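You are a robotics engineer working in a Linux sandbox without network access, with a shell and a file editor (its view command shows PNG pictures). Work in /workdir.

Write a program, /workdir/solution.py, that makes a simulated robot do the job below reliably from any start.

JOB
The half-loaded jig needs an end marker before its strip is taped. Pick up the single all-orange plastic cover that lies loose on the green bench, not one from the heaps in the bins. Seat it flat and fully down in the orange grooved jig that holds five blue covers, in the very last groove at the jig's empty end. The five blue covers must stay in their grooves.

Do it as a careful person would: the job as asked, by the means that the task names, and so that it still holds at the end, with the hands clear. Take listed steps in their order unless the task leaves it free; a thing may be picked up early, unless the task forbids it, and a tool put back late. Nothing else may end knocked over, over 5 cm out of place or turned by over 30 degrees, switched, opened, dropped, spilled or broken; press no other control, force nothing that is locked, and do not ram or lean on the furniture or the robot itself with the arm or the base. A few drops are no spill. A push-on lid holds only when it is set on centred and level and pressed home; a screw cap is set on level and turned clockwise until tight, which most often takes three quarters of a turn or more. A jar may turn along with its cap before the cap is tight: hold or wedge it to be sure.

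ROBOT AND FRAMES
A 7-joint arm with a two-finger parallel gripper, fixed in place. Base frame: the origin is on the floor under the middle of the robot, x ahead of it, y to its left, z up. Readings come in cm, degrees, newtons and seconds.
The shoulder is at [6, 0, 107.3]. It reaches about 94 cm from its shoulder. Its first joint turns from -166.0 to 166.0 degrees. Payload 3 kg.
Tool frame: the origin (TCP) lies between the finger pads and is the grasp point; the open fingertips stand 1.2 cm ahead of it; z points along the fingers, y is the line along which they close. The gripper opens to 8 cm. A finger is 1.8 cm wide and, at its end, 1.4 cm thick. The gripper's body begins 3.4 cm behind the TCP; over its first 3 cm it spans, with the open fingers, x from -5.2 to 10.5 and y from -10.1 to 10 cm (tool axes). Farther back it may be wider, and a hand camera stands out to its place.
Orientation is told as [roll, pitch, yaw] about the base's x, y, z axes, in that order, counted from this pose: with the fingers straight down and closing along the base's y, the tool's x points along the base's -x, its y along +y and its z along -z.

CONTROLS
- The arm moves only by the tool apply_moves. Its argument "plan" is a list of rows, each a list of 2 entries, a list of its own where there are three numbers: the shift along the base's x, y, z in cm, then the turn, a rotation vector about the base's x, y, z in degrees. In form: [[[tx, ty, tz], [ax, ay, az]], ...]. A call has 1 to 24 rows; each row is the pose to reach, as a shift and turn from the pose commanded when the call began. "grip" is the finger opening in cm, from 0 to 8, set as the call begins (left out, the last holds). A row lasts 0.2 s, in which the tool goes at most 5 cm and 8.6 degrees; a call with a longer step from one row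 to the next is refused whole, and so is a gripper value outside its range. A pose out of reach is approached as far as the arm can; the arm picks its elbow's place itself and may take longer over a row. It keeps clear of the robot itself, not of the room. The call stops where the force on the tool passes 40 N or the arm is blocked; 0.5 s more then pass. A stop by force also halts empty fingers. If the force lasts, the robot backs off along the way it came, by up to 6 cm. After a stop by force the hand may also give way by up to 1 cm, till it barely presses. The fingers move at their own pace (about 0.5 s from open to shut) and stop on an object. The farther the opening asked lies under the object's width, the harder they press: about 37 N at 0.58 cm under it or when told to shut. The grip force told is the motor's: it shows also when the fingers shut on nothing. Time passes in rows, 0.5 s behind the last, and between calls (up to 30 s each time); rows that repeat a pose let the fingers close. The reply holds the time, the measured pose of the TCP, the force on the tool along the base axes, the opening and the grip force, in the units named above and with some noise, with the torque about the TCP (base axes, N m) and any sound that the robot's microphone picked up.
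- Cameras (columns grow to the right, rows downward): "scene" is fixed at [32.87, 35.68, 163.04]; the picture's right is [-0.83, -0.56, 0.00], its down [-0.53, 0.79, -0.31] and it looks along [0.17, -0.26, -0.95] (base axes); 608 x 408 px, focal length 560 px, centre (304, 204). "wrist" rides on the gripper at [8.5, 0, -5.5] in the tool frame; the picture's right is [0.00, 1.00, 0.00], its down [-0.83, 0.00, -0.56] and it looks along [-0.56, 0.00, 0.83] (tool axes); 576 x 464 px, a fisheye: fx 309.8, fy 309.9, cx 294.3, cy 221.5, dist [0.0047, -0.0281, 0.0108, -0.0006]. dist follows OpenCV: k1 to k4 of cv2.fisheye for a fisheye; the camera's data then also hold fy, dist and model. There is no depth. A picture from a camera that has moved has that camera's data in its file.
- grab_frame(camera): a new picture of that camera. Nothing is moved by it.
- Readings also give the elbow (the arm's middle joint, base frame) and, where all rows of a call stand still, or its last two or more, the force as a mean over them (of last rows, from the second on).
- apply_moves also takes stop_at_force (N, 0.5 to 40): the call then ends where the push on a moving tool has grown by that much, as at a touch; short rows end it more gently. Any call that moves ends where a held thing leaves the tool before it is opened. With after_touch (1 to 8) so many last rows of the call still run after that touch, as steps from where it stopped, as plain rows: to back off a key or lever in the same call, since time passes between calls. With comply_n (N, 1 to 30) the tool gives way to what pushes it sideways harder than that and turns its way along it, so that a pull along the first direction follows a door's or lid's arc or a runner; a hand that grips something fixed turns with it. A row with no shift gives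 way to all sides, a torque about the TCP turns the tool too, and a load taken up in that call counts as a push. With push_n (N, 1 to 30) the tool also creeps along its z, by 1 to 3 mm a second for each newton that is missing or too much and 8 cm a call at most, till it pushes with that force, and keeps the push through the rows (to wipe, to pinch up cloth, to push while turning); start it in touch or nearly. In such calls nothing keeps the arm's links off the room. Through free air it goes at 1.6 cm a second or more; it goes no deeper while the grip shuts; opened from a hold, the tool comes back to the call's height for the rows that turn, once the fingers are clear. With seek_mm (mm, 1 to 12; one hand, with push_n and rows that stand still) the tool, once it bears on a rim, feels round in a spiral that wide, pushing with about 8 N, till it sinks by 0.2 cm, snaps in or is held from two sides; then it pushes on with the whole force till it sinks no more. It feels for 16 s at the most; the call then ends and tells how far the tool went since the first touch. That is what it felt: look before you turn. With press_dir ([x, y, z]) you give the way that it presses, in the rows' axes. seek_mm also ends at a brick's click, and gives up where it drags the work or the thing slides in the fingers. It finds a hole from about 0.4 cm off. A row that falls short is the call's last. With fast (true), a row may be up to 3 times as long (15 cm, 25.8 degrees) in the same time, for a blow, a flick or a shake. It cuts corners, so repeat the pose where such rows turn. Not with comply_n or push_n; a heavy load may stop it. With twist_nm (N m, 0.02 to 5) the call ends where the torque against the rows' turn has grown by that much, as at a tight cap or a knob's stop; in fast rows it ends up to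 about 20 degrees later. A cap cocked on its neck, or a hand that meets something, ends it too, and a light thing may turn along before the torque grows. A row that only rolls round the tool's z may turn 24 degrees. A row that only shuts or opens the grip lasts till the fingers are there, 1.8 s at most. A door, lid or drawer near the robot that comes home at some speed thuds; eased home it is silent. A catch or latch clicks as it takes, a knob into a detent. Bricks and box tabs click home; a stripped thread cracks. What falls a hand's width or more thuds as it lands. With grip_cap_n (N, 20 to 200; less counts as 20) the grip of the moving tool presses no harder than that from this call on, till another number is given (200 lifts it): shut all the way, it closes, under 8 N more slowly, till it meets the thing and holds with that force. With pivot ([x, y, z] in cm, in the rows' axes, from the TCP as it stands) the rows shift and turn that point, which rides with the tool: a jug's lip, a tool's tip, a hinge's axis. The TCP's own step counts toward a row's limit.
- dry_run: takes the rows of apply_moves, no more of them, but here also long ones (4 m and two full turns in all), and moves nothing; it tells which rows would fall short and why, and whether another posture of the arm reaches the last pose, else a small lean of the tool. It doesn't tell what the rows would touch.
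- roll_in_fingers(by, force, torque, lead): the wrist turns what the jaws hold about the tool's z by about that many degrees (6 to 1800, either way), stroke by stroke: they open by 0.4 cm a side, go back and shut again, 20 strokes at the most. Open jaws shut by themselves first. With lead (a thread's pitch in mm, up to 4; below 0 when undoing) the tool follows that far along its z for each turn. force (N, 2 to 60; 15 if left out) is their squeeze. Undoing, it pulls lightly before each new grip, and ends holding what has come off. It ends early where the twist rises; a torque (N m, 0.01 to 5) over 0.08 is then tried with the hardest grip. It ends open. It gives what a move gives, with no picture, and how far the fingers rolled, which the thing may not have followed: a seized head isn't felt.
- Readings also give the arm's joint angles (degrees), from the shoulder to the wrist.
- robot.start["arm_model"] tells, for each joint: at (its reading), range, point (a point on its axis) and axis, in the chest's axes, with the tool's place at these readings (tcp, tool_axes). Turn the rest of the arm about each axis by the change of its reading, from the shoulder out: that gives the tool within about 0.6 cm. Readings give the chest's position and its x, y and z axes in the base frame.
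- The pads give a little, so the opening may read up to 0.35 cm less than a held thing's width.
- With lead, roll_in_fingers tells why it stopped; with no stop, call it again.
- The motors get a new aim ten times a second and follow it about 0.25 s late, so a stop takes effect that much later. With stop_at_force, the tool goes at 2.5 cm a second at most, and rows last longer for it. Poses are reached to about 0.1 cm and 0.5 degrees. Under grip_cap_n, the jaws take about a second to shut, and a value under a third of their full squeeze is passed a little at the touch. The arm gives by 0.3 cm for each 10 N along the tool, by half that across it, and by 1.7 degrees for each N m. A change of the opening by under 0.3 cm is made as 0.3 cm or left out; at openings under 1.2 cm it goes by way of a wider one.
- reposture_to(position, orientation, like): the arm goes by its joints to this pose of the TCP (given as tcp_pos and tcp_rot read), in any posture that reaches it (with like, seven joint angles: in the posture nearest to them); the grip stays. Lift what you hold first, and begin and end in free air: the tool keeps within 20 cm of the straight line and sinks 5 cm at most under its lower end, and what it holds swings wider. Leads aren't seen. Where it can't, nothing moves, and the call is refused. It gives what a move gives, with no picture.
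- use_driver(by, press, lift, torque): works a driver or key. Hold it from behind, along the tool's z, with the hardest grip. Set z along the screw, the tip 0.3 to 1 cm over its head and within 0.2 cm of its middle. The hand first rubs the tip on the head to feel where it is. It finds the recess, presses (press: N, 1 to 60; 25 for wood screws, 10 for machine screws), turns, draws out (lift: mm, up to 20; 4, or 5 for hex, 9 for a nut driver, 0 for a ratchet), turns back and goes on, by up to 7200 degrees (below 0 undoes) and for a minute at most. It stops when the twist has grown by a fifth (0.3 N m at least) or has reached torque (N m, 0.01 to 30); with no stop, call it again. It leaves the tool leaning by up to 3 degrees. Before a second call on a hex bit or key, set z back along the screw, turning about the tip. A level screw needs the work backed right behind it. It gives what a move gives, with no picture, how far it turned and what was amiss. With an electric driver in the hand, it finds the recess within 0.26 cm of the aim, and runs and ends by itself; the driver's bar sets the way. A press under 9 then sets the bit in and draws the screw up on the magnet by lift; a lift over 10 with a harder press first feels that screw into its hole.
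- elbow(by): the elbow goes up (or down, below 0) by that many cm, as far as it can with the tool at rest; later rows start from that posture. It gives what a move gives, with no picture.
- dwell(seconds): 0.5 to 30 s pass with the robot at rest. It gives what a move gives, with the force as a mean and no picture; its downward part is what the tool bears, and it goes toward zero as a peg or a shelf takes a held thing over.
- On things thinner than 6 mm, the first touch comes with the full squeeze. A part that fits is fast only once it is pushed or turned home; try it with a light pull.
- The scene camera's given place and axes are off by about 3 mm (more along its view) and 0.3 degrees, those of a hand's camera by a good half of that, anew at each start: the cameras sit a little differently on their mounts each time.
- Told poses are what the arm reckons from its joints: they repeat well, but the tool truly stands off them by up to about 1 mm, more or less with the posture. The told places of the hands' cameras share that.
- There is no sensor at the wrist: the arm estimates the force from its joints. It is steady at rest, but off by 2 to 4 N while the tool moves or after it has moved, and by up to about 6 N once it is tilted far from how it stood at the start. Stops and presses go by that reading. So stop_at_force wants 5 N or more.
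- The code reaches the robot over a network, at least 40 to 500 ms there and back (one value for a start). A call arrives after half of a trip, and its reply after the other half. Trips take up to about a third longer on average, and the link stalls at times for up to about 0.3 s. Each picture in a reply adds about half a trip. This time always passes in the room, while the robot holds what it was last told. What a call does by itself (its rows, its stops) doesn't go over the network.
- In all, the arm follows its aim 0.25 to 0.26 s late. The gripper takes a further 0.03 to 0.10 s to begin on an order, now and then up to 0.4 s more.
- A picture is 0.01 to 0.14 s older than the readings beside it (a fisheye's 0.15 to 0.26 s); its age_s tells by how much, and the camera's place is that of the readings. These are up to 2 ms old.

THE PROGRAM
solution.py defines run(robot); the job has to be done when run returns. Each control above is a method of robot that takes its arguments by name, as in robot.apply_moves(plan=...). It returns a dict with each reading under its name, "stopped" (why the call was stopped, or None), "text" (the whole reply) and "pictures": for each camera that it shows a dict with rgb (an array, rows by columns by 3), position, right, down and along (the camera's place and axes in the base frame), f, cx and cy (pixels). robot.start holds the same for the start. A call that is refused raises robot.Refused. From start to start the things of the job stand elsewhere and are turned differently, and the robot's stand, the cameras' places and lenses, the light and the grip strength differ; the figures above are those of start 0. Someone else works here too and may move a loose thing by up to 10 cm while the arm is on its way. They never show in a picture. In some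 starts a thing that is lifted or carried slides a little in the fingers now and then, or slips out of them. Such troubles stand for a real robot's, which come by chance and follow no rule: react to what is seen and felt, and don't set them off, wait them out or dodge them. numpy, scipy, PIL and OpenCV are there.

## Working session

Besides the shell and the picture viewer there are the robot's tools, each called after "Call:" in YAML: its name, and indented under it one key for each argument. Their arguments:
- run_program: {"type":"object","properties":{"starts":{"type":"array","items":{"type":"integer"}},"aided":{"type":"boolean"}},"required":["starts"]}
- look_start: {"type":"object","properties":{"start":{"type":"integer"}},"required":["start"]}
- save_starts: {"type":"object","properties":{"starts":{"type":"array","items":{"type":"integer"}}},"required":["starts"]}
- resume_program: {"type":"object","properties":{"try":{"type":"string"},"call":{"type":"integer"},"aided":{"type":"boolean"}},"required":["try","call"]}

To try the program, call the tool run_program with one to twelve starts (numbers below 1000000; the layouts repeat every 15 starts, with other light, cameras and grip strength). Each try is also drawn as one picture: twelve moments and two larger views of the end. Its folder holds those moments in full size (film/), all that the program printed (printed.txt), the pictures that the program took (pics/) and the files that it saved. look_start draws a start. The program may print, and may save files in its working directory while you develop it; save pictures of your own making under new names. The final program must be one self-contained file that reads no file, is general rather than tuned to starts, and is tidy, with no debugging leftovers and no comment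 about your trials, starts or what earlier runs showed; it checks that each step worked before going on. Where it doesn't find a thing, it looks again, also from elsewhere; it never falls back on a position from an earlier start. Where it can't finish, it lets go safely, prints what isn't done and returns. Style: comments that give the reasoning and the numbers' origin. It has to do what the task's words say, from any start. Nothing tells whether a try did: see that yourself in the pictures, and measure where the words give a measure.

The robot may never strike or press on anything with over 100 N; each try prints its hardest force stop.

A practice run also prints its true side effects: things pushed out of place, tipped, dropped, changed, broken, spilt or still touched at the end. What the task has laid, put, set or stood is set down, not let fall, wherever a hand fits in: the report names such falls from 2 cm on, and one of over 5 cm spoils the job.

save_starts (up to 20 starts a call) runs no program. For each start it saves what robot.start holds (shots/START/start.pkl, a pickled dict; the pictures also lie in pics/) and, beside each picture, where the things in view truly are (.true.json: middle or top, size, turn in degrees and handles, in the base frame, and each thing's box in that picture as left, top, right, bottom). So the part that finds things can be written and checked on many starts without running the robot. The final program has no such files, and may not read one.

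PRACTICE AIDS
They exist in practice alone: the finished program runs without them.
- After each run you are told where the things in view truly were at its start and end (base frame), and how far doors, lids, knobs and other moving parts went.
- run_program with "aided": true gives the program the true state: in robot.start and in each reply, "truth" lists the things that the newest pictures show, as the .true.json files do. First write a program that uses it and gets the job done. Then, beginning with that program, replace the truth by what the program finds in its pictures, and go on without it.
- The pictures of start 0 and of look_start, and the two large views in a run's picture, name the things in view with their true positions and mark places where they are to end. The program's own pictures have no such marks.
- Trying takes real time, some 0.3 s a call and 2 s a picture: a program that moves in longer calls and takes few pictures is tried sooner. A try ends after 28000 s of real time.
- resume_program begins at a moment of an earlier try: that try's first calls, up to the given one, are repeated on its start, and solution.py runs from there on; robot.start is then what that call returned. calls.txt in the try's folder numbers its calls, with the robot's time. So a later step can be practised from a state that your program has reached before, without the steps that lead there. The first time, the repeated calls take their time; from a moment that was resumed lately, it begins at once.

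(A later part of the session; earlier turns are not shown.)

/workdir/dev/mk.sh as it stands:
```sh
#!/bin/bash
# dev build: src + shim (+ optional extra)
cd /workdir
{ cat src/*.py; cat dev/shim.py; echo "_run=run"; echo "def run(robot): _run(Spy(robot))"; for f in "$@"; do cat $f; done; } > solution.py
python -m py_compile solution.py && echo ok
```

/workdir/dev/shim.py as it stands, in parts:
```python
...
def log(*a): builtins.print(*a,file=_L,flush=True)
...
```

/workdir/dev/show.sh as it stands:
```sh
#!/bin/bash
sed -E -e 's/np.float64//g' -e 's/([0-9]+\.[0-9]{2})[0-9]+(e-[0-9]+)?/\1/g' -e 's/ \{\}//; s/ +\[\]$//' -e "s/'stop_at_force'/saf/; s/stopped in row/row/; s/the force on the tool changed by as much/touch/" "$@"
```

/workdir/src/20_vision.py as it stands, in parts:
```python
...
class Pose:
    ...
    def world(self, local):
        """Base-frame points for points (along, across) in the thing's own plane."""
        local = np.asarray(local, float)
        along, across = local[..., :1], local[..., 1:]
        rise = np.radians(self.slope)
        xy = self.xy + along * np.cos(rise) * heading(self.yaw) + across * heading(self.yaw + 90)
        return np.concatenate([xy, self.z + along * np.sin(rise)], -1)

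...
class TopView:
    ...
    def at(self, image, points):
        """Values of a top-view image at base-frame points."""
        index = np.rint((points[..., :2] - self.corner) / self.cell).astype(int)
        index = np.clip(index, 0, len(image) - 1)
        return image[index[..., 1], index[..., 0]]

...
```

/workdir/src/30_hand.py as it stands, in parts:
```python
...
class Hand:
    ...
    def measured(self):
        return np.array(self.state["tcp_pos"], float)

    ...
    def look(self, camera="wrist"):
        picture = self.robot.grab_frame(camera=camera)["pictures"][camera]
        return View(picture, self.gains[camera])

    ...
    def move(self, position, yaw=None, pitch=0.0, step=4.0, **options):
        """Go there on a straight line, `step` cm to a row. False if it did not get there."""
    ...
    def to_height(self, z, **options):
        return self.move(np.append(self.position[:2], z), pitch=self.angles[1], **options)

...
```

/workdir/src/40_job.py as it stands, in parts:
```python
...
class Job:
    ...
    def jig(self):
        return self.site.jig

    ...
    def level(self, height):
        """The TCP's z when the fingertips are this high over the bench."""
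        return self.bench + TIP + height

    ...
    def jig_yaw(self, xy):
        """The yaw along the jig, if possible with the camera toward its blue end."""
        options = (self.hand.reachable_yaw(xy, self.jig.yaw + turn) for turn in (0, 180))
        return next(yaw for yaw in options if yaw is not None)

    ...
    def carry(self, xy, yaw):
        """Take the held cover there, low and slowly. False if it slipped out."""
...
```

View /workdir/dev/o.png

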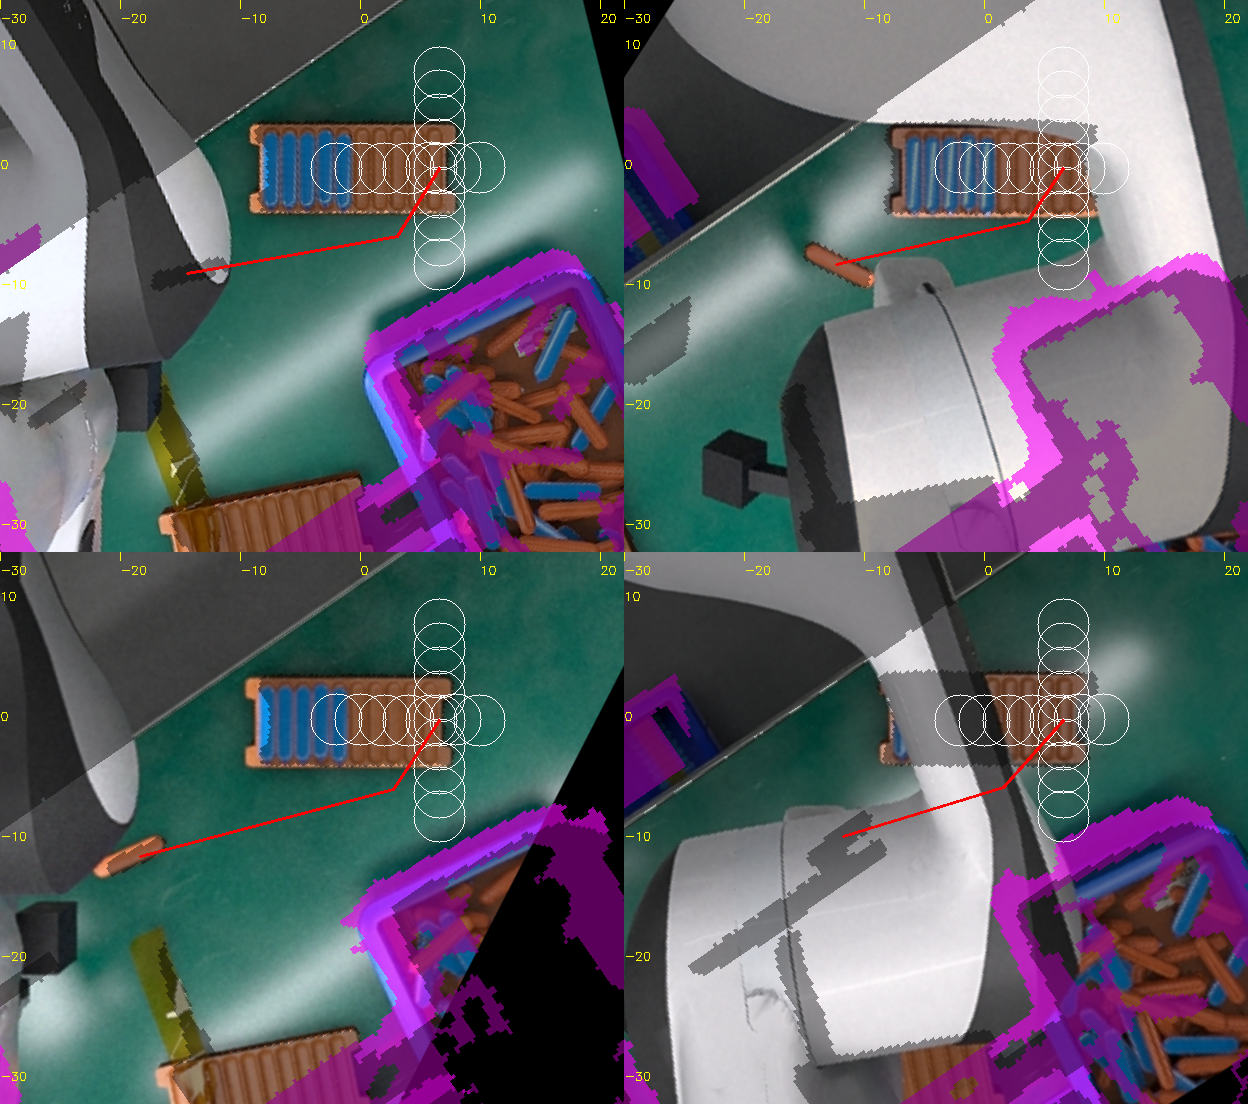

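```bash
cd /workdir; cat > dev/e9.py <<'EOF'
# dev: low pictures over the jig with the cover held
def _place(self):
    H=self.hand
    def pic(tag):
        H.look();log('PIC',H.robot.n,tag,H.measured.tolist(),H.yaw,self.bench,H.opening)
    pic('A')
    st=self.jig.world([3.7,0])[:2]
    if not self.carry(st,self.jig_yaw(st)): return None
    H.to_height(self.level(2.3),stop_at_force=8.0);pic('B')
    H.move(self.at(self.jig.world([2.2,0]),2.3),step=1);pic('C')
    H.move(self.at(self.jig.world([5.2,0]),2.3),step=1,stop_at_force=8.0);pic('E')
    H.to_height(self.level(4.3));H.move(self.at(self.jig.world([7.66,0]),4.3),step=1);pic('D')
    return _pl(self)
_pl=Job.place;Job.place=_place
ATTEMPTS=4
EOF
bash dev/mk.sh dev/e9.py
```

```text
ok
```

Call:
run_program:
  starts: [0,2,3,8,9,13,17,19,21,22]
  aided: true

```text
start 0: the program ran to its end; ended at 145 s after 107 calls; force stops 0; side effects: none; picture: runs/026_start0/film.png
truly, at the start (base frame, cm): filmless cover middle [64.4, 15.5, 76.2], turned 19.0 degrees; tenth groove of jig 2 top [47.5, 34.7, 77.3], turned 10.0 degrees; plastic cover middle [50.0, 21.6, 77.6], turned 10.0 degrees; plastic cover middle [49.8, 23.1, 77.6], turned 10.0 degrees; plastic cover middle [49.5, 24.5, 77.6], turned 10.0 degrees; plastic cover middle [49.0, 25.9, 77.6], turned 10.0 degrees; plastic cover middle [49.1, 27.5, 77.6], turned 10.0 degrees; grooved jig number 2 middle [48.7, 28.1, 76.8], turned 10.0 degrees; plastic cover middle [61.7, 38.1, 82.2], turned 142.0 degrees; plastic cover middle [64.0, 38.4, 84.2], turned -37.0 degrees; plastic cover middle [62.1, 39.0, 82.6], turned 92.0 degrees; plastic cover middle [64.5, 37.1, 81.9], turned -141.0 degrees; plastic cover middle [63.9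, 39.3, 83.2], turned -111.0 degrees; plastic cover middle [66.1, 37.6, 82.9], turned -173.0 degrees; plastic cover middle [63.8, 40.0, 83.7], turned -140.0 degrees; plastic cover middle [65.8, 38.6, 82.5], turned 156.0 degrees
truly, at the end (base frame, cm): filmless cover middle [46.5, 34.6, 77.6], turned 14.0 degrees; tenth groove of jig 2 top [46.5, 34.5, 77.3], turned 14.0 degrees; plastic cover middle [48.4, 27.4, 77.6], turned 14.0 degrees; grooved jig number 2 middle [48.1, 28.1, 76.8], turned 14.0 degrees; plastic cover middle [48.7, 25.9, 77.6], turned 14.0 degrees; plastic cover middle [49.3, 24.5, 77.6], turned 15.0 degrees; plastic cover middle [58.3, 43.0, 81.9], turned 139.0 degrees; plastic cover middle [49.5, 23.1, 77.6], turned 15.0 degrees; plastic cover middle [61.7, 38.1, 82.2], turned 142.0 degrees; plastic cover middle [49.9, 21.6, 77.6], turned 14.0 degrees; plastic cover middle [62.1, 39.0, 82.6], turned 92.0 degrees; plastic cover middle [58.6, 46.0, 82.4], turned -14.0 degrees; plastic cover middle [64.0, 38.4, 84.2], turned -37.0 degrees; plastic cover middle [63.9, 39.3, 83.2], turned -111.0 degrees; plastic cover middle [63.8, 40.0, 83.7], turned -140.0 degrees; plastic cover middle [63.3, 41.1, 82.4], turned 103.0 degrees
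Not done: the orange cover is not seated in the last groove

start 2: the program ran to its end; ended at 72 s after 52 calls; force stops 0; side effects: none; picture: runs/026_start2/film.png
truly, at the start (base frame, cm): filmless cover middle [39.7, 57.2, 76.2], turned -79.0 degrees; tenth groove of jig 2 top [14.1, 58.1, 77.3], turned 55.0 degrees; plastic cover middle [20.3, 54.1, 77.6], turned 55.0 degrees; plastic cover middle [21.3, 53.0, 77.6], turned 55.0 degrees; batch ticket pad middle [-17.0, 56.0, 76.4], turned -3.0 degrees; grooved jig number 2 middle [19.6, 54.3, 76.8], turned 55.0 degrees; plastic cover middle [22.7, 52.3, 77.6], turned 55.0 degrees; plastic cover middle [23.9, 51.5, 77.6], turned 55.0 degrees; plastic cover middle [25.1, 50.7, 77.6], turned 55.0 degrees; plastic cover middle [15.8, 71.6, 81.9], turned -176.0 degrees; plastic cover middle [13.9, 74.0, 82.4], turned 31.0 degrees; plastic cover middle [21.7, 70.6, 82.2], turned -173.0 degrees; batch ticket pad middle [-16.0, 68.0, 76.4], turned 4.0 degrees; plastic cover middle [13.4, 75.3, 81.9], turned 124.0 degrees; plastic cover middle [21.3, 71.5, 82.6], turned 137.0 degrees; plastic cover middle [23.1, 72.4, 84.2], turned 8.0 degrees
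truly, at the end (base frame, cm): filmless cover middle [14.1, 58.2, 77.6], turned -125.0 degrees; tenth groove of jig 2 top [14.1, 58.1, 77.3], turned 55.0 degrees; plastic cover middle [20.3, 54.1, 77.6], turned 55.0 degrees; plastic cover middle [23.1, 72.4, 84.2], turned 8.0 degrees; plastic cover middle [21.3, 53.0, 77.6], turned 55.0 degrees; plastic cover middle [21.7, 70.6, 82.2], turned -173.0 degrees; plastic cover middle [21.3, 71.5, 82.6], turned 137.0 degrees; plastic cover middle [22.7, 52.3, 77.6], turned 55.0 degrees; plastic cover middle [15.8, 71.6, 81.9], turned -176.0 degrees; grooved jig number 2 middle [19.6, 54.4, 76.8], turned 55.0 degrees; plastic cover middle [21.8, 73.4, 83.7], turned -95.0 degrees; plastic cover middle [22.4, 72.9, 83.2], turned -66.0 degrees; plastic cover middle [23.9, 51.5, 77.6], turned 55.0 degrees; plastic cover middle [25.1, 50.7, 77.6], turned 55.0 degrees; plastic cover middle [24.3, 71.9, 81.9], turned -96.0 degrees; plastic cover middle [13.9, 74.0, 82.4], turned 31.0 degrees
Done: the orange cover is seated in the last groove, the five blue ones are in theirs.

start 3: the program ran to its end; ended at 62 s after 52 calls; force stops 0; side effects: none; picture: runs/026_start3/film.png
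truly, at the start (base frame, cm): filmless cover middle [28.3, 61.0, 76.2], turned -160.0 degrees; tenth groove of jig 2 top [9.1, 63.1, 77.3], turned 55.0 degrees; plastic cover middle [20.1, 55.7, 77.6], turned 55.0 degrees; plastic cover middle [18.9, 56.5, 77.6], turned 55.0 degrees; plastic cover middle [17.7, 57.3, 77.6], turned 55.0 degrees; plastic cover middle [16.3, 58.0, 77.6], turned 55.0 degrees; plastic cover middle [15.3, 59.1, 77.6], turned 55.0 degrees; grooved jig number 2 middle [14.6, 59.3, 76.8], turned 55.0 degrees; plastic cover middle [16.7, 75.6, 82.2], turned -173.0 degrees; plastic cover middle [18.1, 77.4, 84.2], turned 8.0 degrees; plastic cover middle [16.3, 76.5, 82.6], turned 137.0 degrees; plastic cover middle [10.8, 76.6, 81.9], turned -176.0 degrees; plastic cover middle [17.4, 77.9, 83.2], turned -66.0 degrees; plastic cover middle [16.8, 78.4, 83.7], turned -95.0 degrees; plastic cover middle [19.3, 76.9, 81.9], turned -96.0 degrees; plastic cover middle [20.2, 78.3, 82.9], turned -128.0 degrees
truly, at the end (base frame, cm): filmless cover middle [9.0, 63.2, 77.6], turned -124.0 degrees; tenth groove of jig 2 top [9.1, 63.1, 77.3], turned 55.0 degrees; plastic cover middle [15.3, 59.1, 77.6], turned 55.0 degrees; plastic cover middle [18.1, 77.4, 84.2], turned 8.0 degrees; plastic cover middle [16.3, 58.0, 77.6], turned 55.0 degrees; plastic cover middle [16.7, 75.6, 82.2], turned -173.0 degrees; plastic cover middle [16.3, 76.5, 82.6], turned 137.0 degrees; plastic cover middle [17.7, 57.3, 77.6], turned 55.0 degrees; grooved jig number 2 middle [14.5, 59.4, 76.8], turned 55.0 degrees; plastic cover middle [10.8, 76.6, 81.9], turned -176.0 degrees; plastic cover middle [16.8, 78.4, 83.7], turned -95.0 degrees; plastic cover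 middle [18.9, 56.5, 77.6], turned 55.0 degrees; plastic cover middle [17.4, 77.9, 83.2], turned -66.0 degrees; plastic cover middle [20.1, 55.7, 77.6], turned 55.0 degrees; plastic cover middle [19.3, 76.9, 81.9], turned -96.0 degrees; plastic cover middle [15.7, 78.8, 82.4], turned 148.0 degrees
Done: the orange cover is seated in the last groove, the five blue ones are in theirs.

start 8: the program ran to its end; ended at 69 s after 52 calls; force stops 0; side effects: none; picture: runs/026_start8/film.png
truly, at the start (base frame, cm): filmless cover middle [33.2, 61.2, 76.2], turned -148.0 degrees; tenth groove of jig 2 top [14.1, 63.1, 77.3], turned 55.0 degrees; plastic cover middle [25.1, 55.7, 77.6], turned 55.0 degrees; plastic cover middle [23.9, 56.5, 77.6], turned 55.0 degrees; plastic cover middle [22.7, 57.3, 77.6], turned 55.0 degrees; plastic cover middle [21.3, 58.0, 77.6], turned 55.0 degrees; plastic cover middle [20.3, 59.1, 77.6], turned 55.0 degrees; grooved jig number 2 middle [19.6, 59.3, 76.8], turned 55.0 degrees; plastic cover middle [63.4, 60.6, 77.6], turned -13.0 degrees; plastic cover middle [68.6, 51.3, 76.2], turned -14.0 degrees; plastic cover middle [63.8, 62.1, 77.6], turned -13.0 degrees; plastic cover middle [68.9, 52.8, 76.2], turned -15.0 degrees; plastic cover middle [69.2, 54.2, 76.2], turned -15.0 degrees; plastic cover middle [64.4, 63.5, 77.6], turned -13.0 degrees; plastic cover middle [69.6, 55.7, 76.2], turned -15.0 degrees; plastic cover middle [64.6, 64.9, 77.6], turned -13.0 degrees
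truly, at the end (base frame, cm): filmless cover middle [14.0, 63.1, 77.6], turned -125.0 degrees; tenth groove of jig 2 top [14.0, 63.1, 77.3], turned 56.0 degrees; plastic cover middle [20.3, 59.1, 77.6], turned 56.0 degrees; plastic cover middle [23.1, 77.4, 84.2], turned 8.0 degrees; plastic cover middle [21.3, 58.0, 77.6], turned 56.0 degrees; plastic cover middle [21.7, 75.6, 82.2], turned -173.0 degrees; plastic cover middle [21.3, 76.5, 82.6], turned 137.0 degrees; plastic cover middle [22.6, 57.3, 77.6], turned 56.0 degrees; plastic cover middle [15.8, 76.6, 81.9], turned -176.0 degrees; grooved jig number 2 middle [19.5, 59.3, 76.8], turned 56.0 degrees; plastic cover middle [21.8, 78.4, 83.7], turned -95.0 degrees; plastic cover middle [22.4, 77.9, 83.2], turned -66.0 degrees; plastic cover middle [23.9, 56.5, 77.6], turned 55.0 degrees; plastic cover middle [25.1, 55.6, 77.6], turned 56.0 degrees; plastic cover middle [24.3, 76.9, 81.9], turned -96.0 degrees; plastic cover middle [13.9, 79.0, 82.4], turned 31.0 degrees
Done: the orange cover is seated in the last groove, the five blue ones are in theirs.

start 9: the program ran to its end; ended at 79 s after 52 calls; force stops 0; side effects: none; picture: runs/026_start9/film.png
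truly, at the start (base frame, cm): filmless cover middle [33.2, 57.5, 76.2], turned 100.0 degrees; tenth groove of jig 2 top [9.1, 58.1, 77.3], turned 55.0 degrees; plastic cover middle [15.3, 54.1, 77.6], turned 55.0 degrees; plastic cover middle [16.3, 53.0, 77.6], turned 55.0 degrees; grooved jig number 2 middle [14.6, 54.3, 76.8], turned 55.0 degrees; plastic cover middle [17.7, 52.3, 77.6], turned 55.0 degrees; plastic cover middle [18.9, 51.5, 77.6], turned 55.0 degrees; plastic cover middle [10.8, 71.6, 81.9], turned -176.0 degrees; plastic cover middle [20.1, 50.7, 77.6], turned 55.0 degrees; plastic cover middle [16.7, 70.6, 82.2], turned -173.0 degrees; plastic cover middle [16.3, 71.5, 82.6], turned 137.0 degrees; plastic cover middle [18.1, 72.4, 84.2], turned 8.0 degrees; plastic cover middle [8.9, 74.0, 82.4], turned 31.0 degrees; plastic cover middle [16.8, 73.4, 83.7], turned -95.0 degrees; plastic cover middle [17.4, 72.9, 83.2], turned -66.0 degrees; plastic cover middle [15.7, 73.8, 82.4], turned 148.0 degrees
truly, at the end (base frame, cm): filmless cover middle [9.1, 58.2, 77.6], turned 55.0 degrees; tenth groove of jig 2 top [9.1, 58.1, 77.3], turned 56.0 degrees; plastic cover middle [15.3, 54.1, 77.6], turned 56.0 degrees; plastic cover middle [16.3, 53.0, 77.6], turned 56.0 degrees; plastic cover middle [18.1, 72.4, 84.2], turned 8.0 degrees; plastic cover middle [16.7, 70.6, 82.2], turned -173.0 degrees; plastic cover middle [16.3, 71.5, 82.6], turned 137.0 degrees; plastic cover middle [17.7, 52.3, 77.6], turned 56.0 degrees; grooved jig number 2 middle [14.6, 54.4, 76.8], turned 56.0 degrees; plastic cover middle [10.8, 71.6, 81.9], turned -176.0 degrees; plastic cover middle [16.8, 73.4, 83.7], turned -95.0 degrees; plastic cover middle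 [18.9, 51.5, 77.6], turned 56.0 degrees; plastic cover middle [17.4, 72.9, 83.2], turned -66.0 degrees; plastic cover middle [20.1, 50.7, 77.6], turned 56.0 degrees; plastic cover middle [19.3, 71.9, 81.9], turned -96.0 degrees; plastic cover middle [8.9, 74.0, 82.4], turned 31.0 degrees
Done: the orange cover is seated in the last groove, the five blue ones are in theirs.

start 13: the program ran to its end; ended at 179 s after 128 calls; force stops 0; side effects: none; picture: runs/026_start13/film.png
truly, at the start (base frame, cm): filmless cover middle [28.9, 63.0, 76.2], turned 105.0 degrees; tenth groove of jig 2 top [9.1, 68.1, 77.3], turned 55.0 degrees; plastic cover middle [16.3, 63.0, 77.6], turned 55.0 degrees; plastic cover middle [17.7, 62.3, 77.6], turned 55.0 degrees; plastic cover middle [18.9, 61.5, 77.6], turned 55.0 degrees; plastic cover middle [20.1, 60.7, 77.6], turned 55.0 degrees; plastic cover middle [15.3, 64.1, 77.6], turned 55.0 degrees; grooved jig number 2 middle [14.6, 64.3, 76.8], turned 55.0 degrees; plastic cover middle [16.7, 80.6, 82.2], turned -173.0 degrees; plastic cover middle [16.3, 81.5, 82.6], turned 137.0 degrees; plastic cover middle [18.1, 82.4, 84.2], turned 8.0 degrees; plastic cover middle [17.4, 82.9, 83.2], turned -66.0 degrees; plastic cover middle [16.8, 83.4, 83.7], turned -95.0 degrees; plastic cover middle [19.3, 81.9, 81.9], turned -96.0 degrees; plastic cover middle [8.9, 84.0, 82.4], turned 31.0 degrees; plastic cover middle [15.7, 83.8, 82.4], turned 148.0 degrees
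truly, at the end (base frame, cm): filmless cover middle [8.9, 68.3, 77.7], turned 56.0 degrees; tenth groove of jig 2 top [9.0, 68.1, 77.3], turned 56.0 degrees; plastic cover middle [15.3, 64.1, 77.6], turned 56.0 degrees; grooved jig number 2 middle [14.5, 64.3, 76.8], turned 56.0 degrees; plastic cover middle [16.3, 63.0, 77.6], turned 56.0 degrees; plastic cover middle [17.6, 62.3, 77.6], turned 56.0 degrees; plastic cover middle [16.7, 80.6, 82.2], turned -173.0 degrees; plastic cover middle [18.9, 61.5, 77.6], turned 56.0 degrees; plastic cover middle [16.3, 81.5, 82.6], turned 137.0 degrees; plastic cover middle [8.9, 84.0, 82.4], turned 31.0 degrees; plastic cover middle [20.1, 60.7, 77.6], turned 56.0 degrees; plastic cover middle [18.1, 82.4, 84.2], turned 8.0 degrees; plastic cover middle [17.4, 82.9, 83.2], turned -66.0 degrees; plastic cover middle [16.8, 83.4, 83.7], turned -95.0 degrees; plastic cover middle [15.7, 83.8, 82.4], turned 148.0 degrees; plastic cover middle [8.4, 85.3, 81.9], turned 124.0 degrees
Not done: the orange cover is not seated in the last groove

start 17: the program ran to its end; ended at 66 s after 52 calls; force stops 0; side effects: none; picture: runs/026_start17/film.png
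truly, at the start (base frame, cm): filmless cover middle [39.7, 57.2, 76.2], turned -79.0 degrees; tenth groove of jig 2 top [14.1, 58.1, 77.3], turned 55.0 degrees; plastic cover middle [25.1, 50.7, 77.6], turned 55.0 degrees; plastic cover middle [23.9, 51.5, 77.6], turned 55.0 degrees; plastic cover middle [22.7, 52.3, 77.6], turned 55.0 degrees; plastic cover middle [21.3, 53.0, 77.6], turned 55.0 degrees; plastic cover middle [20.3, 54.1, 77.6], turned 55.0 degrees; grooved jig number 2 middle [19.6, 54.3, 76.8], turned 55.0 degrees; plastic cover middle [23.1, 72.4, 84.2], turned 8.0 degrees; plastic cover middle [21.7, 70.6, 82.2], turned -173.0 degrees; plastic cover middle [24.3, 71.9, 81.9], turned -96.0 degrees; plastic cover middle [25.2, 73.3, 82.9], turned -128.0 degrees; plastic cover middle [21.3, 71.5, 82.6], turned 137.0 degrees; plastic cover middle [22.4, 72.9, 83.2], turned -66.0 degrees; plastic cover middle [21.8, 73.4, 83.7], turned -95.0 degrees; plastic cover middle [24.3, 73.8, 82.5], turned -159.0 degrees
truly, at the end (base frame, cm): filmless cover middle [14.1, 58.2, 77.6], turned -124.0 degrees; tenth groove of jig 2 top [14.1, 58.1, 77.3], turned 55.0 degrees; plastic cover middle [20.3, 54.1, 77.6], turned 55.0 degrees; plastic cover middle [21.3, 53.0, 77.6], turned 55.0 degrees; plastic cover middle [23.1, 72.4, 84.2], turned 8.0 degrees; plastic cover middle [21.7, 70.6, 82.2], turned -173.0 degrees; plastic cover middle [21.3, 71.5, 82.6], turned 137.0 degrees; plastic cover middle [22.7, 52.3, 77.6], turned 55.0 degrees; grooved jig number 2 middle [19.6, 54.4, 76.8], turned 55.0 degrees; plastic cover middle [15.8, 71.6, 81.9], turned -176.0 degrees; plastic cover middle [21.8, 73.4, 83.7], turned -95.0 degrees; plastic cover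 middle [23.9, 51.5, 77.6], turned 55.0 degrees; plastic cover middle [22.4, 72.9, 83.2], turned -66.0 degrees; plastic cover middle [25.1, 50.7, 77.6], turned 55.0 degrees; plastic cover middle [24.3, 71.9, 81.9], turned -96.0 degrees; plastic cover middle [13.9, 74.0, 82.4], turned 31.0 degrees
Done: the orange cover is seated in the last groove, the five blue ones are in theirs.

start 19: the program ran to its end; ended at 89 s after 52 calls; force stops 0; side effects: none; picture: runs/026_start19/film.png
truly, at the start (base frame, cm): filmless cover middle [67.2, 19.5, 76.2], turned 143.0 degrees; tenth groove of jig 2 top [54.6, 34.7, 77.3], turned 11.0 degrees; plastic cover middle [57.1, 21.6, 77.6], turned 11.0 degrees; plastic cover middle [56.8, 23.1, 77.6], turned 11.0 degrees; plastic cover middle [56.6, 24.5, 77.6], turned 11.0 degrees; plastic cover middle [56.1, 26.0, 77.6], turned 11.0 degrees; plastic cover middle [56.1, 27.5, 77.6], turned 11.0 degrees; grooved jig number 2 middle [55.8, 28.2, 76.8], turned 11.0 degrees
truly, at the end (base frame, cm): filmless cover middle [54.7, 34.7, 77.6], turned -170.0 degrees; tenth groove of jig 2 top [54.6, 34.7, 77.3], turned 11.0 degrees; plastic cover middle [56.1, 27.5, 77.6], turned 11.0 degrees; plastic cover middle [71.1, 38.4, 84.2], turned -37.0 degrees; plastic cover middle [68.8, 38.2, 82.2], turned 142.0 degrees; plastic cover middle [56.1, 26.0, 77.6], turned 11.0 degrees; plastic cover middle [69.2, 39.0, 82.6], turned 92.0 degrees; plastic cover middle [65.3, 43.0, 81.9], turned 139.0 degrees; plastic cover middle [56.6, 24.5, 77.6], turned 11.0 degrees; grooved jig number 2 middle [55.8, 28.2, 76.8], turned 11.0 degrees; plastic cover middle [70.9, 40.1, 83.7], turned -140.0 degrees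; plastic cover middle [70.9, 39.3, 83.2], turned -111.0 degrees; plastic cover middle [56.8, 23.1, 77.6], turned 11.0 degrees; plastic cover middle [57.1, 21.6, 77.6], turned 11.0 degrees; plastic cover middle [71.5, 37.2, 81.9], turned -141.0 degrees; plastic cover middle [65.7, 46.0, 82.4], turned -14.0 degrees
Done: the orange cover is seated in the last groove, the five blue ones are in theirs.

start 21: the program ran to its end; ended at 72 s after 52 calls; force stops 0; side effects: none; picture: runs/026_start21/film.png
truly, at the start (base frame, cm): filmless cover middle [41.0, 63.2, 76.2], turned 170.0 degrees; tenth groove of jig 2 top [14.1, 68.1, 77.3], turned 55.0 degrees; plastic cover middle [25.1, 60.7, 77.6], turned 55.0 degrees; plastic cover middle [23.9, 61.5, 77.6], turned 55.0 degrees; plastic cover middle [22.7, 62.3, 77.6], turned 55.0 degrees; plastic cover middle [21.3, 63.0, 77.6], turned 55.0 degrees; plastic cover middle [20.3, 64.1, 77.6], turned 55.0 degrees; grooved jig number 2 middle [19.6, 64.3, 76.8], turned 55.0 degrees; plastic cover middle [21.7, 80.6, 82.2], turned -173.0 degrees; plastic cover middle [21.3, 81.5, 82.6], turned 137.0 degrees; plastic cover middle [23.1, 82.4, 84.2], turned 8.0 degrees; plastic cover middle [15.8, 81.6, 81.9], turned -176.0 degrees; plastic cover middle [24.3, 81.9, 81.9], turned -96.0 degrees; plastic cover middle [22.4, 82.9, 83.2], turned -66.0 degrees; plastic cover middle [21.8, 83.4, 83.7], turned -95.0 degrees; plastic cover middle [25.2, 83.3, 82.9], turned -128.0 degrees
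truly, at the end (base frame, cm): filmless cover middle [14.1, 68.1, 77.6], turned -124.0 degrees; tenth groove of jig 2 top [14.1, 68.1, 77.3], turned 55.0 degrees; plastic cover middle [20.3, 64.1, 77.6], turned 55.0 degrees; plastic cover middle [23.1, 82.4, 84.2], turned 8.0 degrees; plastic cover middle [21.3, 63.0, 77.6], turned 55.0 degrees; plastic cover middle [21.7, 80.6, 82.2], turned -173.0 degrees; plastic cover middle [21.3, 81.5, 82.6], turned 137.0 degrees; plastic cover middle [22.7, 62.3, 77.6], turned 55.0 degrees; plastic cover middle [15.8, 81.6, 81.9], turned -176.0 degrees; grooved jig number 2 middle [19.6, 64.4, 76.8], turned 55.0 degrees; plastic cover middle [21.8, 83.4, 83.7], turned -95.0 degrees; plastic cover middle [23.9, 61.5, 77.6], turned 55.0 degrees; plastic cover middle [22.4, 82.9, 83.2], turned -66.0 degrees; plastic cover middle [25.1, 60.7, 77.6], turned 55.0 degrees; plastic cover middle [24.3, 81.9, 81.9], turned -96.0 degrees; plastic cover middle [13.9, 84.0, 82.4], turned 31.0 degrees
Done: the orange cover is seated in the last groove, the five blue ones are in theirs.

start 22: the program ran to its end; ended at 73 s after 52 calls; force stops 0; side effects: none; picture: runs/026_start22/film.png
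truly, at the start (base frame, cm): filmless cover middle [28.4, 60.5, 76.2], turned 106.0 degrees; tenth groove of jig 2 top [9.1, 63.1, 77.3], turned 55.0 degrees; plastic cover middle [20.1, 55.7, 77.6], turned 55.0 degrees; plastic cover middle [18.9, 56.5, 77.6], turned 55.0 degrees; plastic cover middle [17.7, 57.3, 77.6], turned 55.0 degrees; plastic cover middle [16.3, 58.0, 77.6], turned 55.0 degrees; plastic cover middle [15.3, 59.1, 77.6], turned 55.0 degrees; grooved jig number 2 middle [14.6, 59.3, 76.8], turned 55.0 degrees; plastic cover middle [16.7, 75.6, 82.2], turned -173.0 degrees; plastic cover middle [10.8, 76.6, 81.9], turned -176.0 degrees; plastic cover middle [16.3, 76.5, 82.6], turned 137.0 degrees; plastic cover middle [18.1, 77.4, 84.2], turned 8.0 degrees; plastic cover middle [19.3, 76.9, 81.9], turned -96.0 degrees; plastic cover middle [17.4, 77.9, 83.2], turned -66.0 degrees; plastic cover middle [16.8, 78.4, 83.7], turned -95.0 degrees; plastic cover middle [8.9, 79.0, 82.4], turned 31.0 degrees
truly, at the end (base frame, cm): filmless cover middle [9.1, 63.2, 77.6], turned 56.0 degrees; tenth groove of jig 2 top [9.1, 63.1, 77.3], turned 55.0 degrees; plastic cover middle [15.3, 59.1, 77.6], turned 56.0 degrees; plastic cover middle [18.1, 77.4, 84.2], turned 8.0 degrees; plastic cover middle [16.3, 58.0, 77.6], turned 56.0 degrees; plastic cover middle [16.7, 75.6, 82.2], turned -173.0 degrees; plastic cover middle [16.3, 76.5, 82.6], turned 137.0 degrees; plastic cover middle [17.6, 57.3, 77.6], turned 56.0 degrees; grooved jig number 2 middle [14.5, 59.3, 76.8], turned 55.0 degrees; plastic cover middle [10.8, 76.6, 81.9], turned -176.0 degrees; plastic cover middle [16.8, 78.4, 83.7], turned -95.0 degrees; plastic cover middle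 [18.9, 56.5, 77.6], turned 56.0 degrees; plastic cover middle [17.4, 77.9, 83.2], turned -66.0 degrees; plastic cover middle [20.1, 55.7, 77.6], turned 55.0 degrees; plastic cover middle [19.3, 76.9, 81.9], turned -96.0 degrees; plastic cover middle [15.7, 78.8, 82.4], turned 148.0 degrees
Done: the orange cover is seated in the last groove, the five blue ones are in theirs.
```

```bash
cd /workdir; python dev/sum.py runs/026_start0 runs/026_start13; bash dev/show.sh runs/026_start0/log.txt | cut -c1-170 | sed -n 18,140p
```

```text
== runs/026_start0

[7] 64.4 15.6 76.3 -161.1 0.0  room 7.3 108.9 | T [64.4 15.5 76.2] y19 t0 rel13.3-21.8 ;PIC 21 A [64.4 15.5 81.6] 109.0 76.1 6.0 ; [23] t=30 [50.9 31.7 81.5 stopped in row 3: the held thing left the tool; the c
[30] 49.0 30.9 77.6 30.0 0.0 ON room 0.1 120.0 | T [49.2 30.9 77.9] y29 t0 rel0.9-4.1 ;PIC 38 A [49.0 31.0 81.6] 120.0 76.1 6.0 ;PIC 42 B [48.0 31.7 79.6] 100.4 76.1 6.0 ;PIC 44 C [48.2 30.3 79.6] 100.4 76.1 6.
[57] 46.5 33.0 77.7 15.0 0.0 ON room 2.4 105.0 | T [46.6 33.0 77.6] y14 t0 rel-0.3-1.5 ;PIC 65 A [46.5 33.0 81.6] 104.7 76.1 6.0 ; [67] t=90 [47.2 31.7 81.6 stopped in row 2: the held thing left the tool; the c
[74] 47.7 30.2 77.7 15.0 0.0 ON room 1.3 105.0 | T [47.7 30.2 77.6] y14 t0 rel0.1-4.5 ;PIC 82 A [47.6 30.2 81.6] 105.0 76.1 6.0 ;PIC 86 B [47.1 31.7 79.6] 104.1 76.1 6.0 ;PIC 88 C [47.5 30.2 79.7] 104.1 76.1 6.
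Not done: the orange cover is not seated in the last groove
== runs/026_start13

[7] 28.9 63.2 76.3 105.0 0.0  room 5.3 195.0 | T [28.9 63.0 76.2] y105 t0 rel7.2-19.1 ;PIC 21 A [28.8 63.0 81.5] 194.8 76.0 6.0 ;PIC 25 B [11.5 66.6 79.5] 145.4 76.0 6.0 ;PIC 27 C [12.7 65.8 79.5] 145.4 76.0 6.
[40] 8.1 66.6 77.9 36.0 0.0 ON room 3.9 126.0 | T [8.1 66.5 77.8] y37 t180 rel-1.9-0.1 ;PIC 48 A [8.1 66.6 81.6] 126.0 76.0 6.0 ;PIC 52 B [11.4 66.5 79.6] 145.5 76.0 6.0 ;PIC 54 C [12.7 65.7 79.5] 145.5 76.0 6.
[71] 0.3 64.8 76.4 56.6 0.0  room 3.0 56.6 down | T [0.2 64.7 76.2] y56 t180 rel-7.75.4 ;
[89] 0.5 64.7 76.4 56.1 0.0  room 2.3 146.1 | T [0.4 64.5 76.2] y56 t180 rel-7.85.1 ;PIC 103 A [0.4 64.5 81.5] 145.8 76.0 6.0 ;PIC 107 B [11.4 66.5 79.5] 145.6 76.0 6.0 ;PIC 109 C [12.7 65.7 79.5] 145.6 76.0 6.
Not done: the orange cover is not seated in the last groove
  [14] t=16 [64.36, 15.61, 78.11] [-0.1, -0.1, 108.9] F [-0.2, 0.6, -0.2] w 7.6 0.0 {saf: 8.0}
  [15] look wrist T [64.4, 15.5, 76.2] y19 t0 z[76.0, 76.5] rel(13.3,-21.8)
   cover Pose(x=(64.37), y=(15.54), z=(76.33), yaw=(-160.87), slope=(-3.14))
  [16] t=18 [64.36, 15.61, 78.13] [-0.1, -0.1, 108.9] F [-0.3, 0.7, -0.2] w 7.6 0.0
  [17] t=22 [64.42, 15.58, 77.29] [-0.6, 0.0, 109.0] F [-1.8, 0.3, 2.0] w 7.6 0.1 {saf: 6.0} row 19: touch
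  [18] look wrist T [64.4, 15.5, 76.2] y19 t0 z[76.0, 76.5] rel(13.3,-21.8)
   cover Pose(x=(64.38), y=(15.50), z=(76.36), yaw=(-160.91), slope=(1.43))
  [19] t=24 [64.39, 15.55, 77.27] [0.1, 0.1, 109.0] F [-1.8, 1.8, -0.3] w 6.04 36.9 {'grip': 0.0}
  [20] t=26 [64.42, 15.53, 81.56] [0.7, -0.2, 109.0] F [-0.5, -0.5, -1.6] w 6.04 37.1
  [21] look wrist T [64.4, 15.5, 80.7] y19 t2 z[80.3, 81.0] rel(13.3,-21.8)
PIC 21 A [64.42, 15.53, 81.56] 109.0 76.09 6.04
  [22] t=29 [54.2, 31.72, 81.58] [0.6, 0.1, 100.9] F [-1.3, 1.6, -0.9] w 6.04 36.7
  [23] t=30 [50.85, 31.74, 81.53] [0.3, 0.0, 100.3] F [-0.7, 0.0, -0.9] w 0.0 26.8 row 3: the held thing left the tool; the commande
  [24] t=32 [50.8, 31.73, 88.33] [0.1, -0.1, 100.3] F [0.3, 0.1, -1.4] w 0.0 26.6
  [25] t=33 [50.79, 31.72, 102.33] [-0.2, -0.2, 100.3] F [0.2, 1.2, -0.9] w 8.0 0.1 {'grip': 8.0}
  [26] look wrist T [49.2, 30.9, 77.9] y29 t0 z[77.6, 78.1] rel(0.9,-4.1)
  [27] look scene T [49.2, 30.9, 77.9] y29 t0 z[77.6, 78.1] rel(0.9,-4.1)
  [28] t=36 [47.46, 34.74, 88.26] [0.0, -0.1, 100.3] F [-1.2, 0.3, -1.0] w 8.0 0.1 {'grip': 8.0}
  [29] t=37 [47.46, 34.71, 81.58] [0.0, -0.1, 100.3] F [-1.4, -2.0, -1.4] w 8.0 0.1
  [30] look wrist T [49.2, 30.9, 77.9] y29 t0 z[77.6, 78.1] rel(0.9,-4.1)
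   inspect Pose(x=(48.99), y=(30.94), z=(77.62), yaw=(30.0), slope=0.0) [ 2.68 -0.90]
ATTEMPT Pose(x=(48.99), y=(30.94), z=(77.62), yaw=(30.0), slope=0.0) on_jig True room 0.05 120.0 down False blocked False
  [31] t=38 [47.48, 34.68, 88.3] [0.0, -0.1, 100.3] F [-1.8, 0.2, -1.0] w 8.0 0.1
  [32] t=40 [49.04, 30.92, 88.26] [0.0, -0.1, 119.9] F [-1.6, -0.5, -1.1] w 6.98 0.0 {'grip': 7.0}
  [33] t=44 [49.02, 30.93, 80.11] [0.0, 0.0, 119.8] F [-0.8, 0.9, -0.6] w 6.98 0.1 {saf: 8.0}
  [34] t=49 [49.0, 30.95, 78.82] [0.0, 0.0, 119.9] F [0.9, 0.5, 0.1] w 6.98 0.7 {saf: 6.0}
  [35] t=50 [49.01, 30.96, 78.81] [0.2, 0.0, 119.9] F [0.0, -0.2, 3.8] w 6.98 1.2 {saf: 6.0}
  [36] t=52 [49.03, 31.0, 78.83] [0.1, -0.1, 119.9] F [-0.2, 0.3, 4.6] w 6.04 36.9 {'grip': 0.0}
  [37] t=54 [49.0, 30.97, 81.58] [0.0, -0.1, 119.9] F [-2.0, -0.7, -0.9] w 6.04 36.8
  [38] look wrist T [49.1, 30.8, 80.6] y29 t0 z[80.3, 80.9] rel(0.8,-4.1)
PIC 38 A [49.0, 30.97, 81.58] 120.0 76.09 6.04
  [39] t=55 [48.46, 31.4, 81.61] [-0.1, 0.1, 100.6] F [0.8, -0.4, -0.8] w 6.04 36.8
  [40] t=56 [47.91, 31.76, 81.59] [-0.1, 0.1, 100.6] F [-0.4, 0.9, 0.0] w 6.04 37.3
  [41] t=58 [47.95, 31.73, 79.59] [-0.1, 0.1, 100.6] F [0.0, -0.2, -0.5] w 6.04 37.0 {saf: 8.0}
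  [42] look wrist T [48.0, 31.6, 78.6] y10 t0 z[78.4, 78.9] rel(-0.0,-3.1)
PIC 42 B [47.95, 31.73, 79.59] 100.42 76.09 6.04
  [43] t=59 [48.2, 30.31, 79.62] [-0.1, 0.1, 100.6] F [-1.2, 0.5, -1.1] w 6.04 36.7
  [44] look wrist T [48.2, 30.1, 78.7] y10 t0 z[78.4, 78.9] rel(-0.1,-4.7)
PIC 44 C [48.2, 30.31, 79.62] 100.42 76.09 6.04
  [45] t=62 [47.63, 33.2, 79.52] [-0.1, 0.1, 100.6] F [0.1, 0.6, -0.2] w 0.0 28.3 {saf: 8.0} row 4: the held thing left the tool; the commande
  [46] look wrist T [46.6, 33.0, 77.6] y14 t0 z[77.3, 77.8] rel(-0.3,-1.5)
PIC 46 E [47.63, 33.2, 79.52] 100.6 76.09 0.0
  [47] t=63 [47.63, 33.2, 81.61] [-0.1, 0.1, 100.6] F [-0.1, -0.4, -0.3] w 0.0 28.4
  [48] t=64 [47.2, 35.67, 81.6] [-0.1, 0.1, 100.7] F [-0.7, 0.2, -0.1] w 0.0 28.7
  [49] look wrist T [46.6, 33.0, 77.6] y14 t0 z[77.3, 77.8] rel(-0.3,-1.5)
PIC 49 D [47.2, 35.67, 81.6] 100.6 76.09 0.0
  [50] t=66 [47.2, 35.66, 81.61] [-0.1, 0.1, 100.6] F [-0.9, 0.2, -0.2] w 0.0 28.5
  [51] t=67 [47.21, 35.64, 88.29] [-0.1, 0.1, 100.6] F [-1.2, 0.4, -1.6] w 0.0 28.6
  [52] t=68 [47.17, 35.67, 102.38] [-0.2, 0.0, 100.6] F [-1.8, 1.1, -0.5] w 8.0 0.0 {'grip': 8.0}
  [53] look wrist T [46.6, 33.0, 77.6] y14 t0 z[77.3, 77.8] rel(-0.3,-1.5)
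  [54] look scene T [46.6, 33.0, 77.6] y14 t0 z[77.3, 77.8] rel(-0.3,-1.5)
  [55] t=71 [47.44, 34.67, 88.29] [-0.2, 0.0, 100.6] F [0.4, 0.2, 0.6] w 8.0 0.0 {'grip': 8.0}
  [56] t=72 [47.43, 34.73, 81.62] [-0.2, 0.0, 100.6] F [-0.1, -0.6, -0.2] w 8.0 0.1
  [57] look wrist T [46.6, 33.0, 77.6] y14 t0 z[77.3, 77.8] rel(-0.3,-1.5)
   inspect Pose(x=(46.53), y=(32.97), z=(77.70), yaw=(15.0), slope=0.0) [5.11 0.25 ]
ATTEMPT Pose(x=(46.53), y=(32.97), z=(77.70), yaw=(15.0), slope=0.0) on_jig True room 2.35 105.0 down False blocked False
  [58] t=74 [47.32, 34.69, 88.31] [-0.2, 0.0, 100.6] F [-2.1, -0.3, -0.8] w 8.0 0.0
  [59] t=74 [46.5, 33.01, 88.34] [-0.2, 0.1, 104.8] F [-0.9, 0.6, -1.1] w 6.98 0.0 {'grip': 7.0}
  [60] t=79 [46.55, 32.98, 80.13] [-0.1, 0.1, 104.7] F [-0.3, 0.9, -0.4] w 6.98 0.1 {saf: 8.0}
  [61] t=84 [46.54, 33.01, 78.82] [-0.2, 0.1, 104.7] F [0.1, 0.1, 0.8] w 6.98 0.0 {saf: 6.0}
  [62] t=85 [46.55, 33.01, 78.81] [-0.2, 0.1, 104.7] F [-0.5, -0.1, 1.2] w 6.98 0.1 {saf: 6.0} row 4: touch a
  [63] t=87 [46.55, 33.02, 78.84] [-0.2, 0.1, 104.7] F [-0.8, -0.3, 0.4] w 6.04 36.8 {'grip': 0.0}
  [64] t=88 [46.55, 33.01, 81.61] [-0.2, 0.1, 104.7] F [-1.1, 0.5, -2.2] w 6.04 37.2
  [65] look wrist T [46.6, 33.0, 80.3] y14 t0 z[80.1, 80.6] rel(-0.3,-1.5)
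PIC 65 A [46.55, 33.01, 81.61] 104.69 76.09 6.04
  [66] t=89 [46.85, 32.34, 81.58] [-0.2, 0.1, 104.2] F [-0.2, 0.5, 0.7] w 6.04 36.5
  [67] t=90 [47.17, 31.71, 81.56] [-0.2, 0.0, 104.3] F [-0.7, -0.3, 0.1] w 0.78 0.1 row 2: the held thing left the tool; the commande
  [68] t=92 [47.15, 31.69, 88.3] [-0.2, 0.0, 104.3] F [-0.1, 0.3, -1.4] w 0.0 28.6
  [69] t=93 [47.21, 31.7, 102.3] [0.1, 0.1, 104.3] F [-1.3, 0.2, -0.4] w 8.0 0.1 {'grip': 8.0}
  [70] look wrist T [47.7, 30.2, 77.6] y14 t0 z[77.3, 77.8] rel(0.1,-4.5)
  [71] look scene T [47.7, 30.2, 77.6] y14 t0 z[77.3, 77.8] rel(0.1,-4.5)
  [72] t=95 [46.36, 34.58, 88.29] [0.2, 0.1, 104.3] F [-0.2, -0.9, -0.8] w 8.0 0.1 {'grip': 8.0}
  [73] t=97 [46.42, 34.51, 81.63] [0.2, 0.1, 104.3] F [-1.2, 0.7, -0.3] w 8.0 0.0
  [74] look wrist T [47.7, 30.2, 77.6] y14 t0 z[77.3, 77.8] rel(0.1,-4.5)
   inspect Pose(x=(47.66), y=(30.18), z=(77.74), yaw=(15.0), slope=0.0) [ 2.13 -0.12]
ATTEMPT Pose(x=(47.66), y=(30.18), z=(77.74), yaw=(15.0), slope=0.0) on_jig True room 1.28 105.0 down False blocked False
  [75] t=98 [46.39, 34.49, 88.28] [0.2, 0.1, 104.3] F [-0.2, 1.1, -1.2] w 8.0 0.0
  [76] t=99 [47.68, 30.17, 88.35] [0.1, 0.0, 104.9] F [-1.0, 0.6, -0.5] w 6.98 0.1 {'grip': 7.0}
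  [77] t=104 [47.69, 30.16, 80.08] [0.1, 0.1, 104.9] F [-0.4, 1.6, -0.4] w 6.98 0.1 {saf: 8.0}
  [78] t=109 [47.7, 30.17, 78.85] [0.0, 0.0, 104.9] F [-1.0, 0.5, 0.6] w 6.98 0.1 {saf: 6.0}
  [79] t=110 [47.7, 30.17, 78.84] [0.0, 0.0, 104.9] F [-1.5, 0.0, 4.1] w 6.98 0.0 {saf: 6.0}
  [80] t=112 [47.71, 30.18, 78.84] [0.0, 0.0, 104.9] F [-1.3, 0.2, 4.3] w 6.04 36.7 {'grip': 0.0}
  [81] t=113 [47.63, 30.2, 81.63] [0.0, 0.0, 104.9] F [-0.2, 0.4, -0.2] w 6.04 36.7
  [82] look wrist T [47.6, 30.2, 80.4] y14 t0 z[80.1, 80.6] rel(0.0,-4.4)
PIC 82 A [47.63, 30.2, 81.63] 105.0 76.09 6.04
  [83] t=114 [47.38, 30.88, 81.61] [0.0, 0.0, 104.4] F [-0.9, 0.5, -0.3] w 6.04 37.4
  [84] t=115 [47.11, 31.67, 81.6] [0.0, 0.0, 104.4] F [0.9, -0.7, -1.1] w 6.04 36.7
  [85] t=117 [47.15, 31.71, 79.61] [0.0, 0.0, 104.4] F [-0.1, 0.6, -0.9] w 6.04 36.7 {saf: 8.0}
  [86] look wrist T [47.1, 31.7, 78.4] y14 t0 z[78.1, 78.6] rel(-0.1,-2.9)
PIC 86 B [47.15, 31.71, 79.61] 104.11 76.09 6.04
  [87] t=118 [47.5, 30.17, 79.65] [0.0, 0.0, 104.4] F [-0.4, 0.5, -1.5] w 6.04 37.1
  [88] look wrist T [47.5, 30.2, 78.4] y14 t0 z[78.2, 78.7] rel(-0.1,-4.4)
PIC 88 C [47.5, 30.17, 79.65] 104.11 76.09 6.04
  [89] t=120 [46.81, 33.13, 79.61] [0.0, 0.0, 104.4] F [-0.4, 0.0, -0.5] w 6.04 37.6 {saf: 8.0}
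  [90] look wrist T [46.8, 33.2, 78.4] y14 t0 z[78.1, 78.6] rel(-0.0,-1.3)
PIC 90 E [46.81, 33.13, 79.61] 104.11 76.09 6.04
  [91] t=122 [46.79, 33.11, 81.65] [0.0, 0.0, 104.4] F [-0.2, -0.2, -2.1] w 6.04 36.4
  [92] t=123 [46.25, 35.51, 81.65] [0.0, 0.0, 104.4] F [0.1, -0.3, -0.8] w 6.04 37.4
  [93] look wrist T [46.3, 35.5, 80.4] y14 t0 z[80.1, 80.6] rel(0.0,1.0)
PIC 93 D [46.25, 35.51, 81.65] 104.11 76.09 6.04
  [94] t=124 [46.25, 35.5, 81.65] [0.0, 0.0, 104.4] F [0.2, -0.5, -0.8] w 6.04 36.8
  [95] t=125 [46.25, 35.5, 81.65] [0.0, 0.0, 104.4] F [0.0, -0.4, -0.7] w 6.04 36.8
  [96] look wrist T [46.3, 35.5, 80.4] y14 t0 z[80.1, 80.6] rel(0.0,1.0)
   jig Pose(x=(48.07), y=(28.08), z=(77.53), yaw=(104.16), slope=(-1.42))
   held Pose(x=(46.28), y=(35.36), z=(80.60), yaw=(194.34), slope=(0.66)) [0.00 0.14] 0.22
  [97] t=127 [46.35, 34.72, 81.59] [0.0, 0.0, 103.9] F [0.0, 0.0, -1.5] w 6.04 37.0
  [98] t=128 [46.4, 34.76, 79.67] [0.0, 0.0, 103.9] F [0.1, 0.1, -0.6] w 6.04 37.1 {saf: 8.0}
  [99] t=132 [46.37, 34.69, 79.0] [0.0, 0.0, 103.9] F [-1.1, -0.5, 0.3] w 6.04 36.7 {saf: 6.0} row 15: touch
  [100] t=134 [46.37, 34.69, 79.0] [0.0, 0.0, 103.9] F [-0.8, -0.1, -0.4] w 7.06 0.0 {'grip': 7.0}
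  [101] t=135 [46.36, 34.68, 81.58] [0.0, 0.0, 103.9] F [-0.9, 0.0, -0.6] w 7.06 0.1
  [102] t=136 [46.49, 34.48, 81.55] [0.1, 0.0, 104.5] F [0.9, 1.0, -0.2] w 8.0 0.0 {'grip': 8.0}
  [103] look wrist T [46.4, 34.5, 77.6] y14 t0 z[77.3, 77.8] rel(-0.1,0.0)
   inspect Pose(x=(46.46), y=(34.49), z=(77.72), yaw=(15.0), slope=0.0) [ 6.59  -0.01]
  [104] t=138 [46.47, 34.51, 81.54] [0.1, 0.0, 104.4] F [1.0, -0.2, -0.5] w 0.0 27.9 {'grip': 0.0}
  [105] t=140 [46.49, 34.56, 79.88] [0.1, 0.0, 104.4] F [0.8, 0.8, 0.1] w 0.0 27.5 {saf: 8.0}
  [106] t=144 [46.5, 34.56, 79.06] [0.1, 0.0, 104.4] F [-1.1, 1.9, 0.9] w 0.0 27.7 {saf: 6.0} row 19: touch
   PRESS 1.70 0.06
  [107] t=145 [46.43, 34.54, 88.25] [0.1, 0.0, 104.4] F [-1.2, 1.1, -0.3] w 0.0 27.5
```

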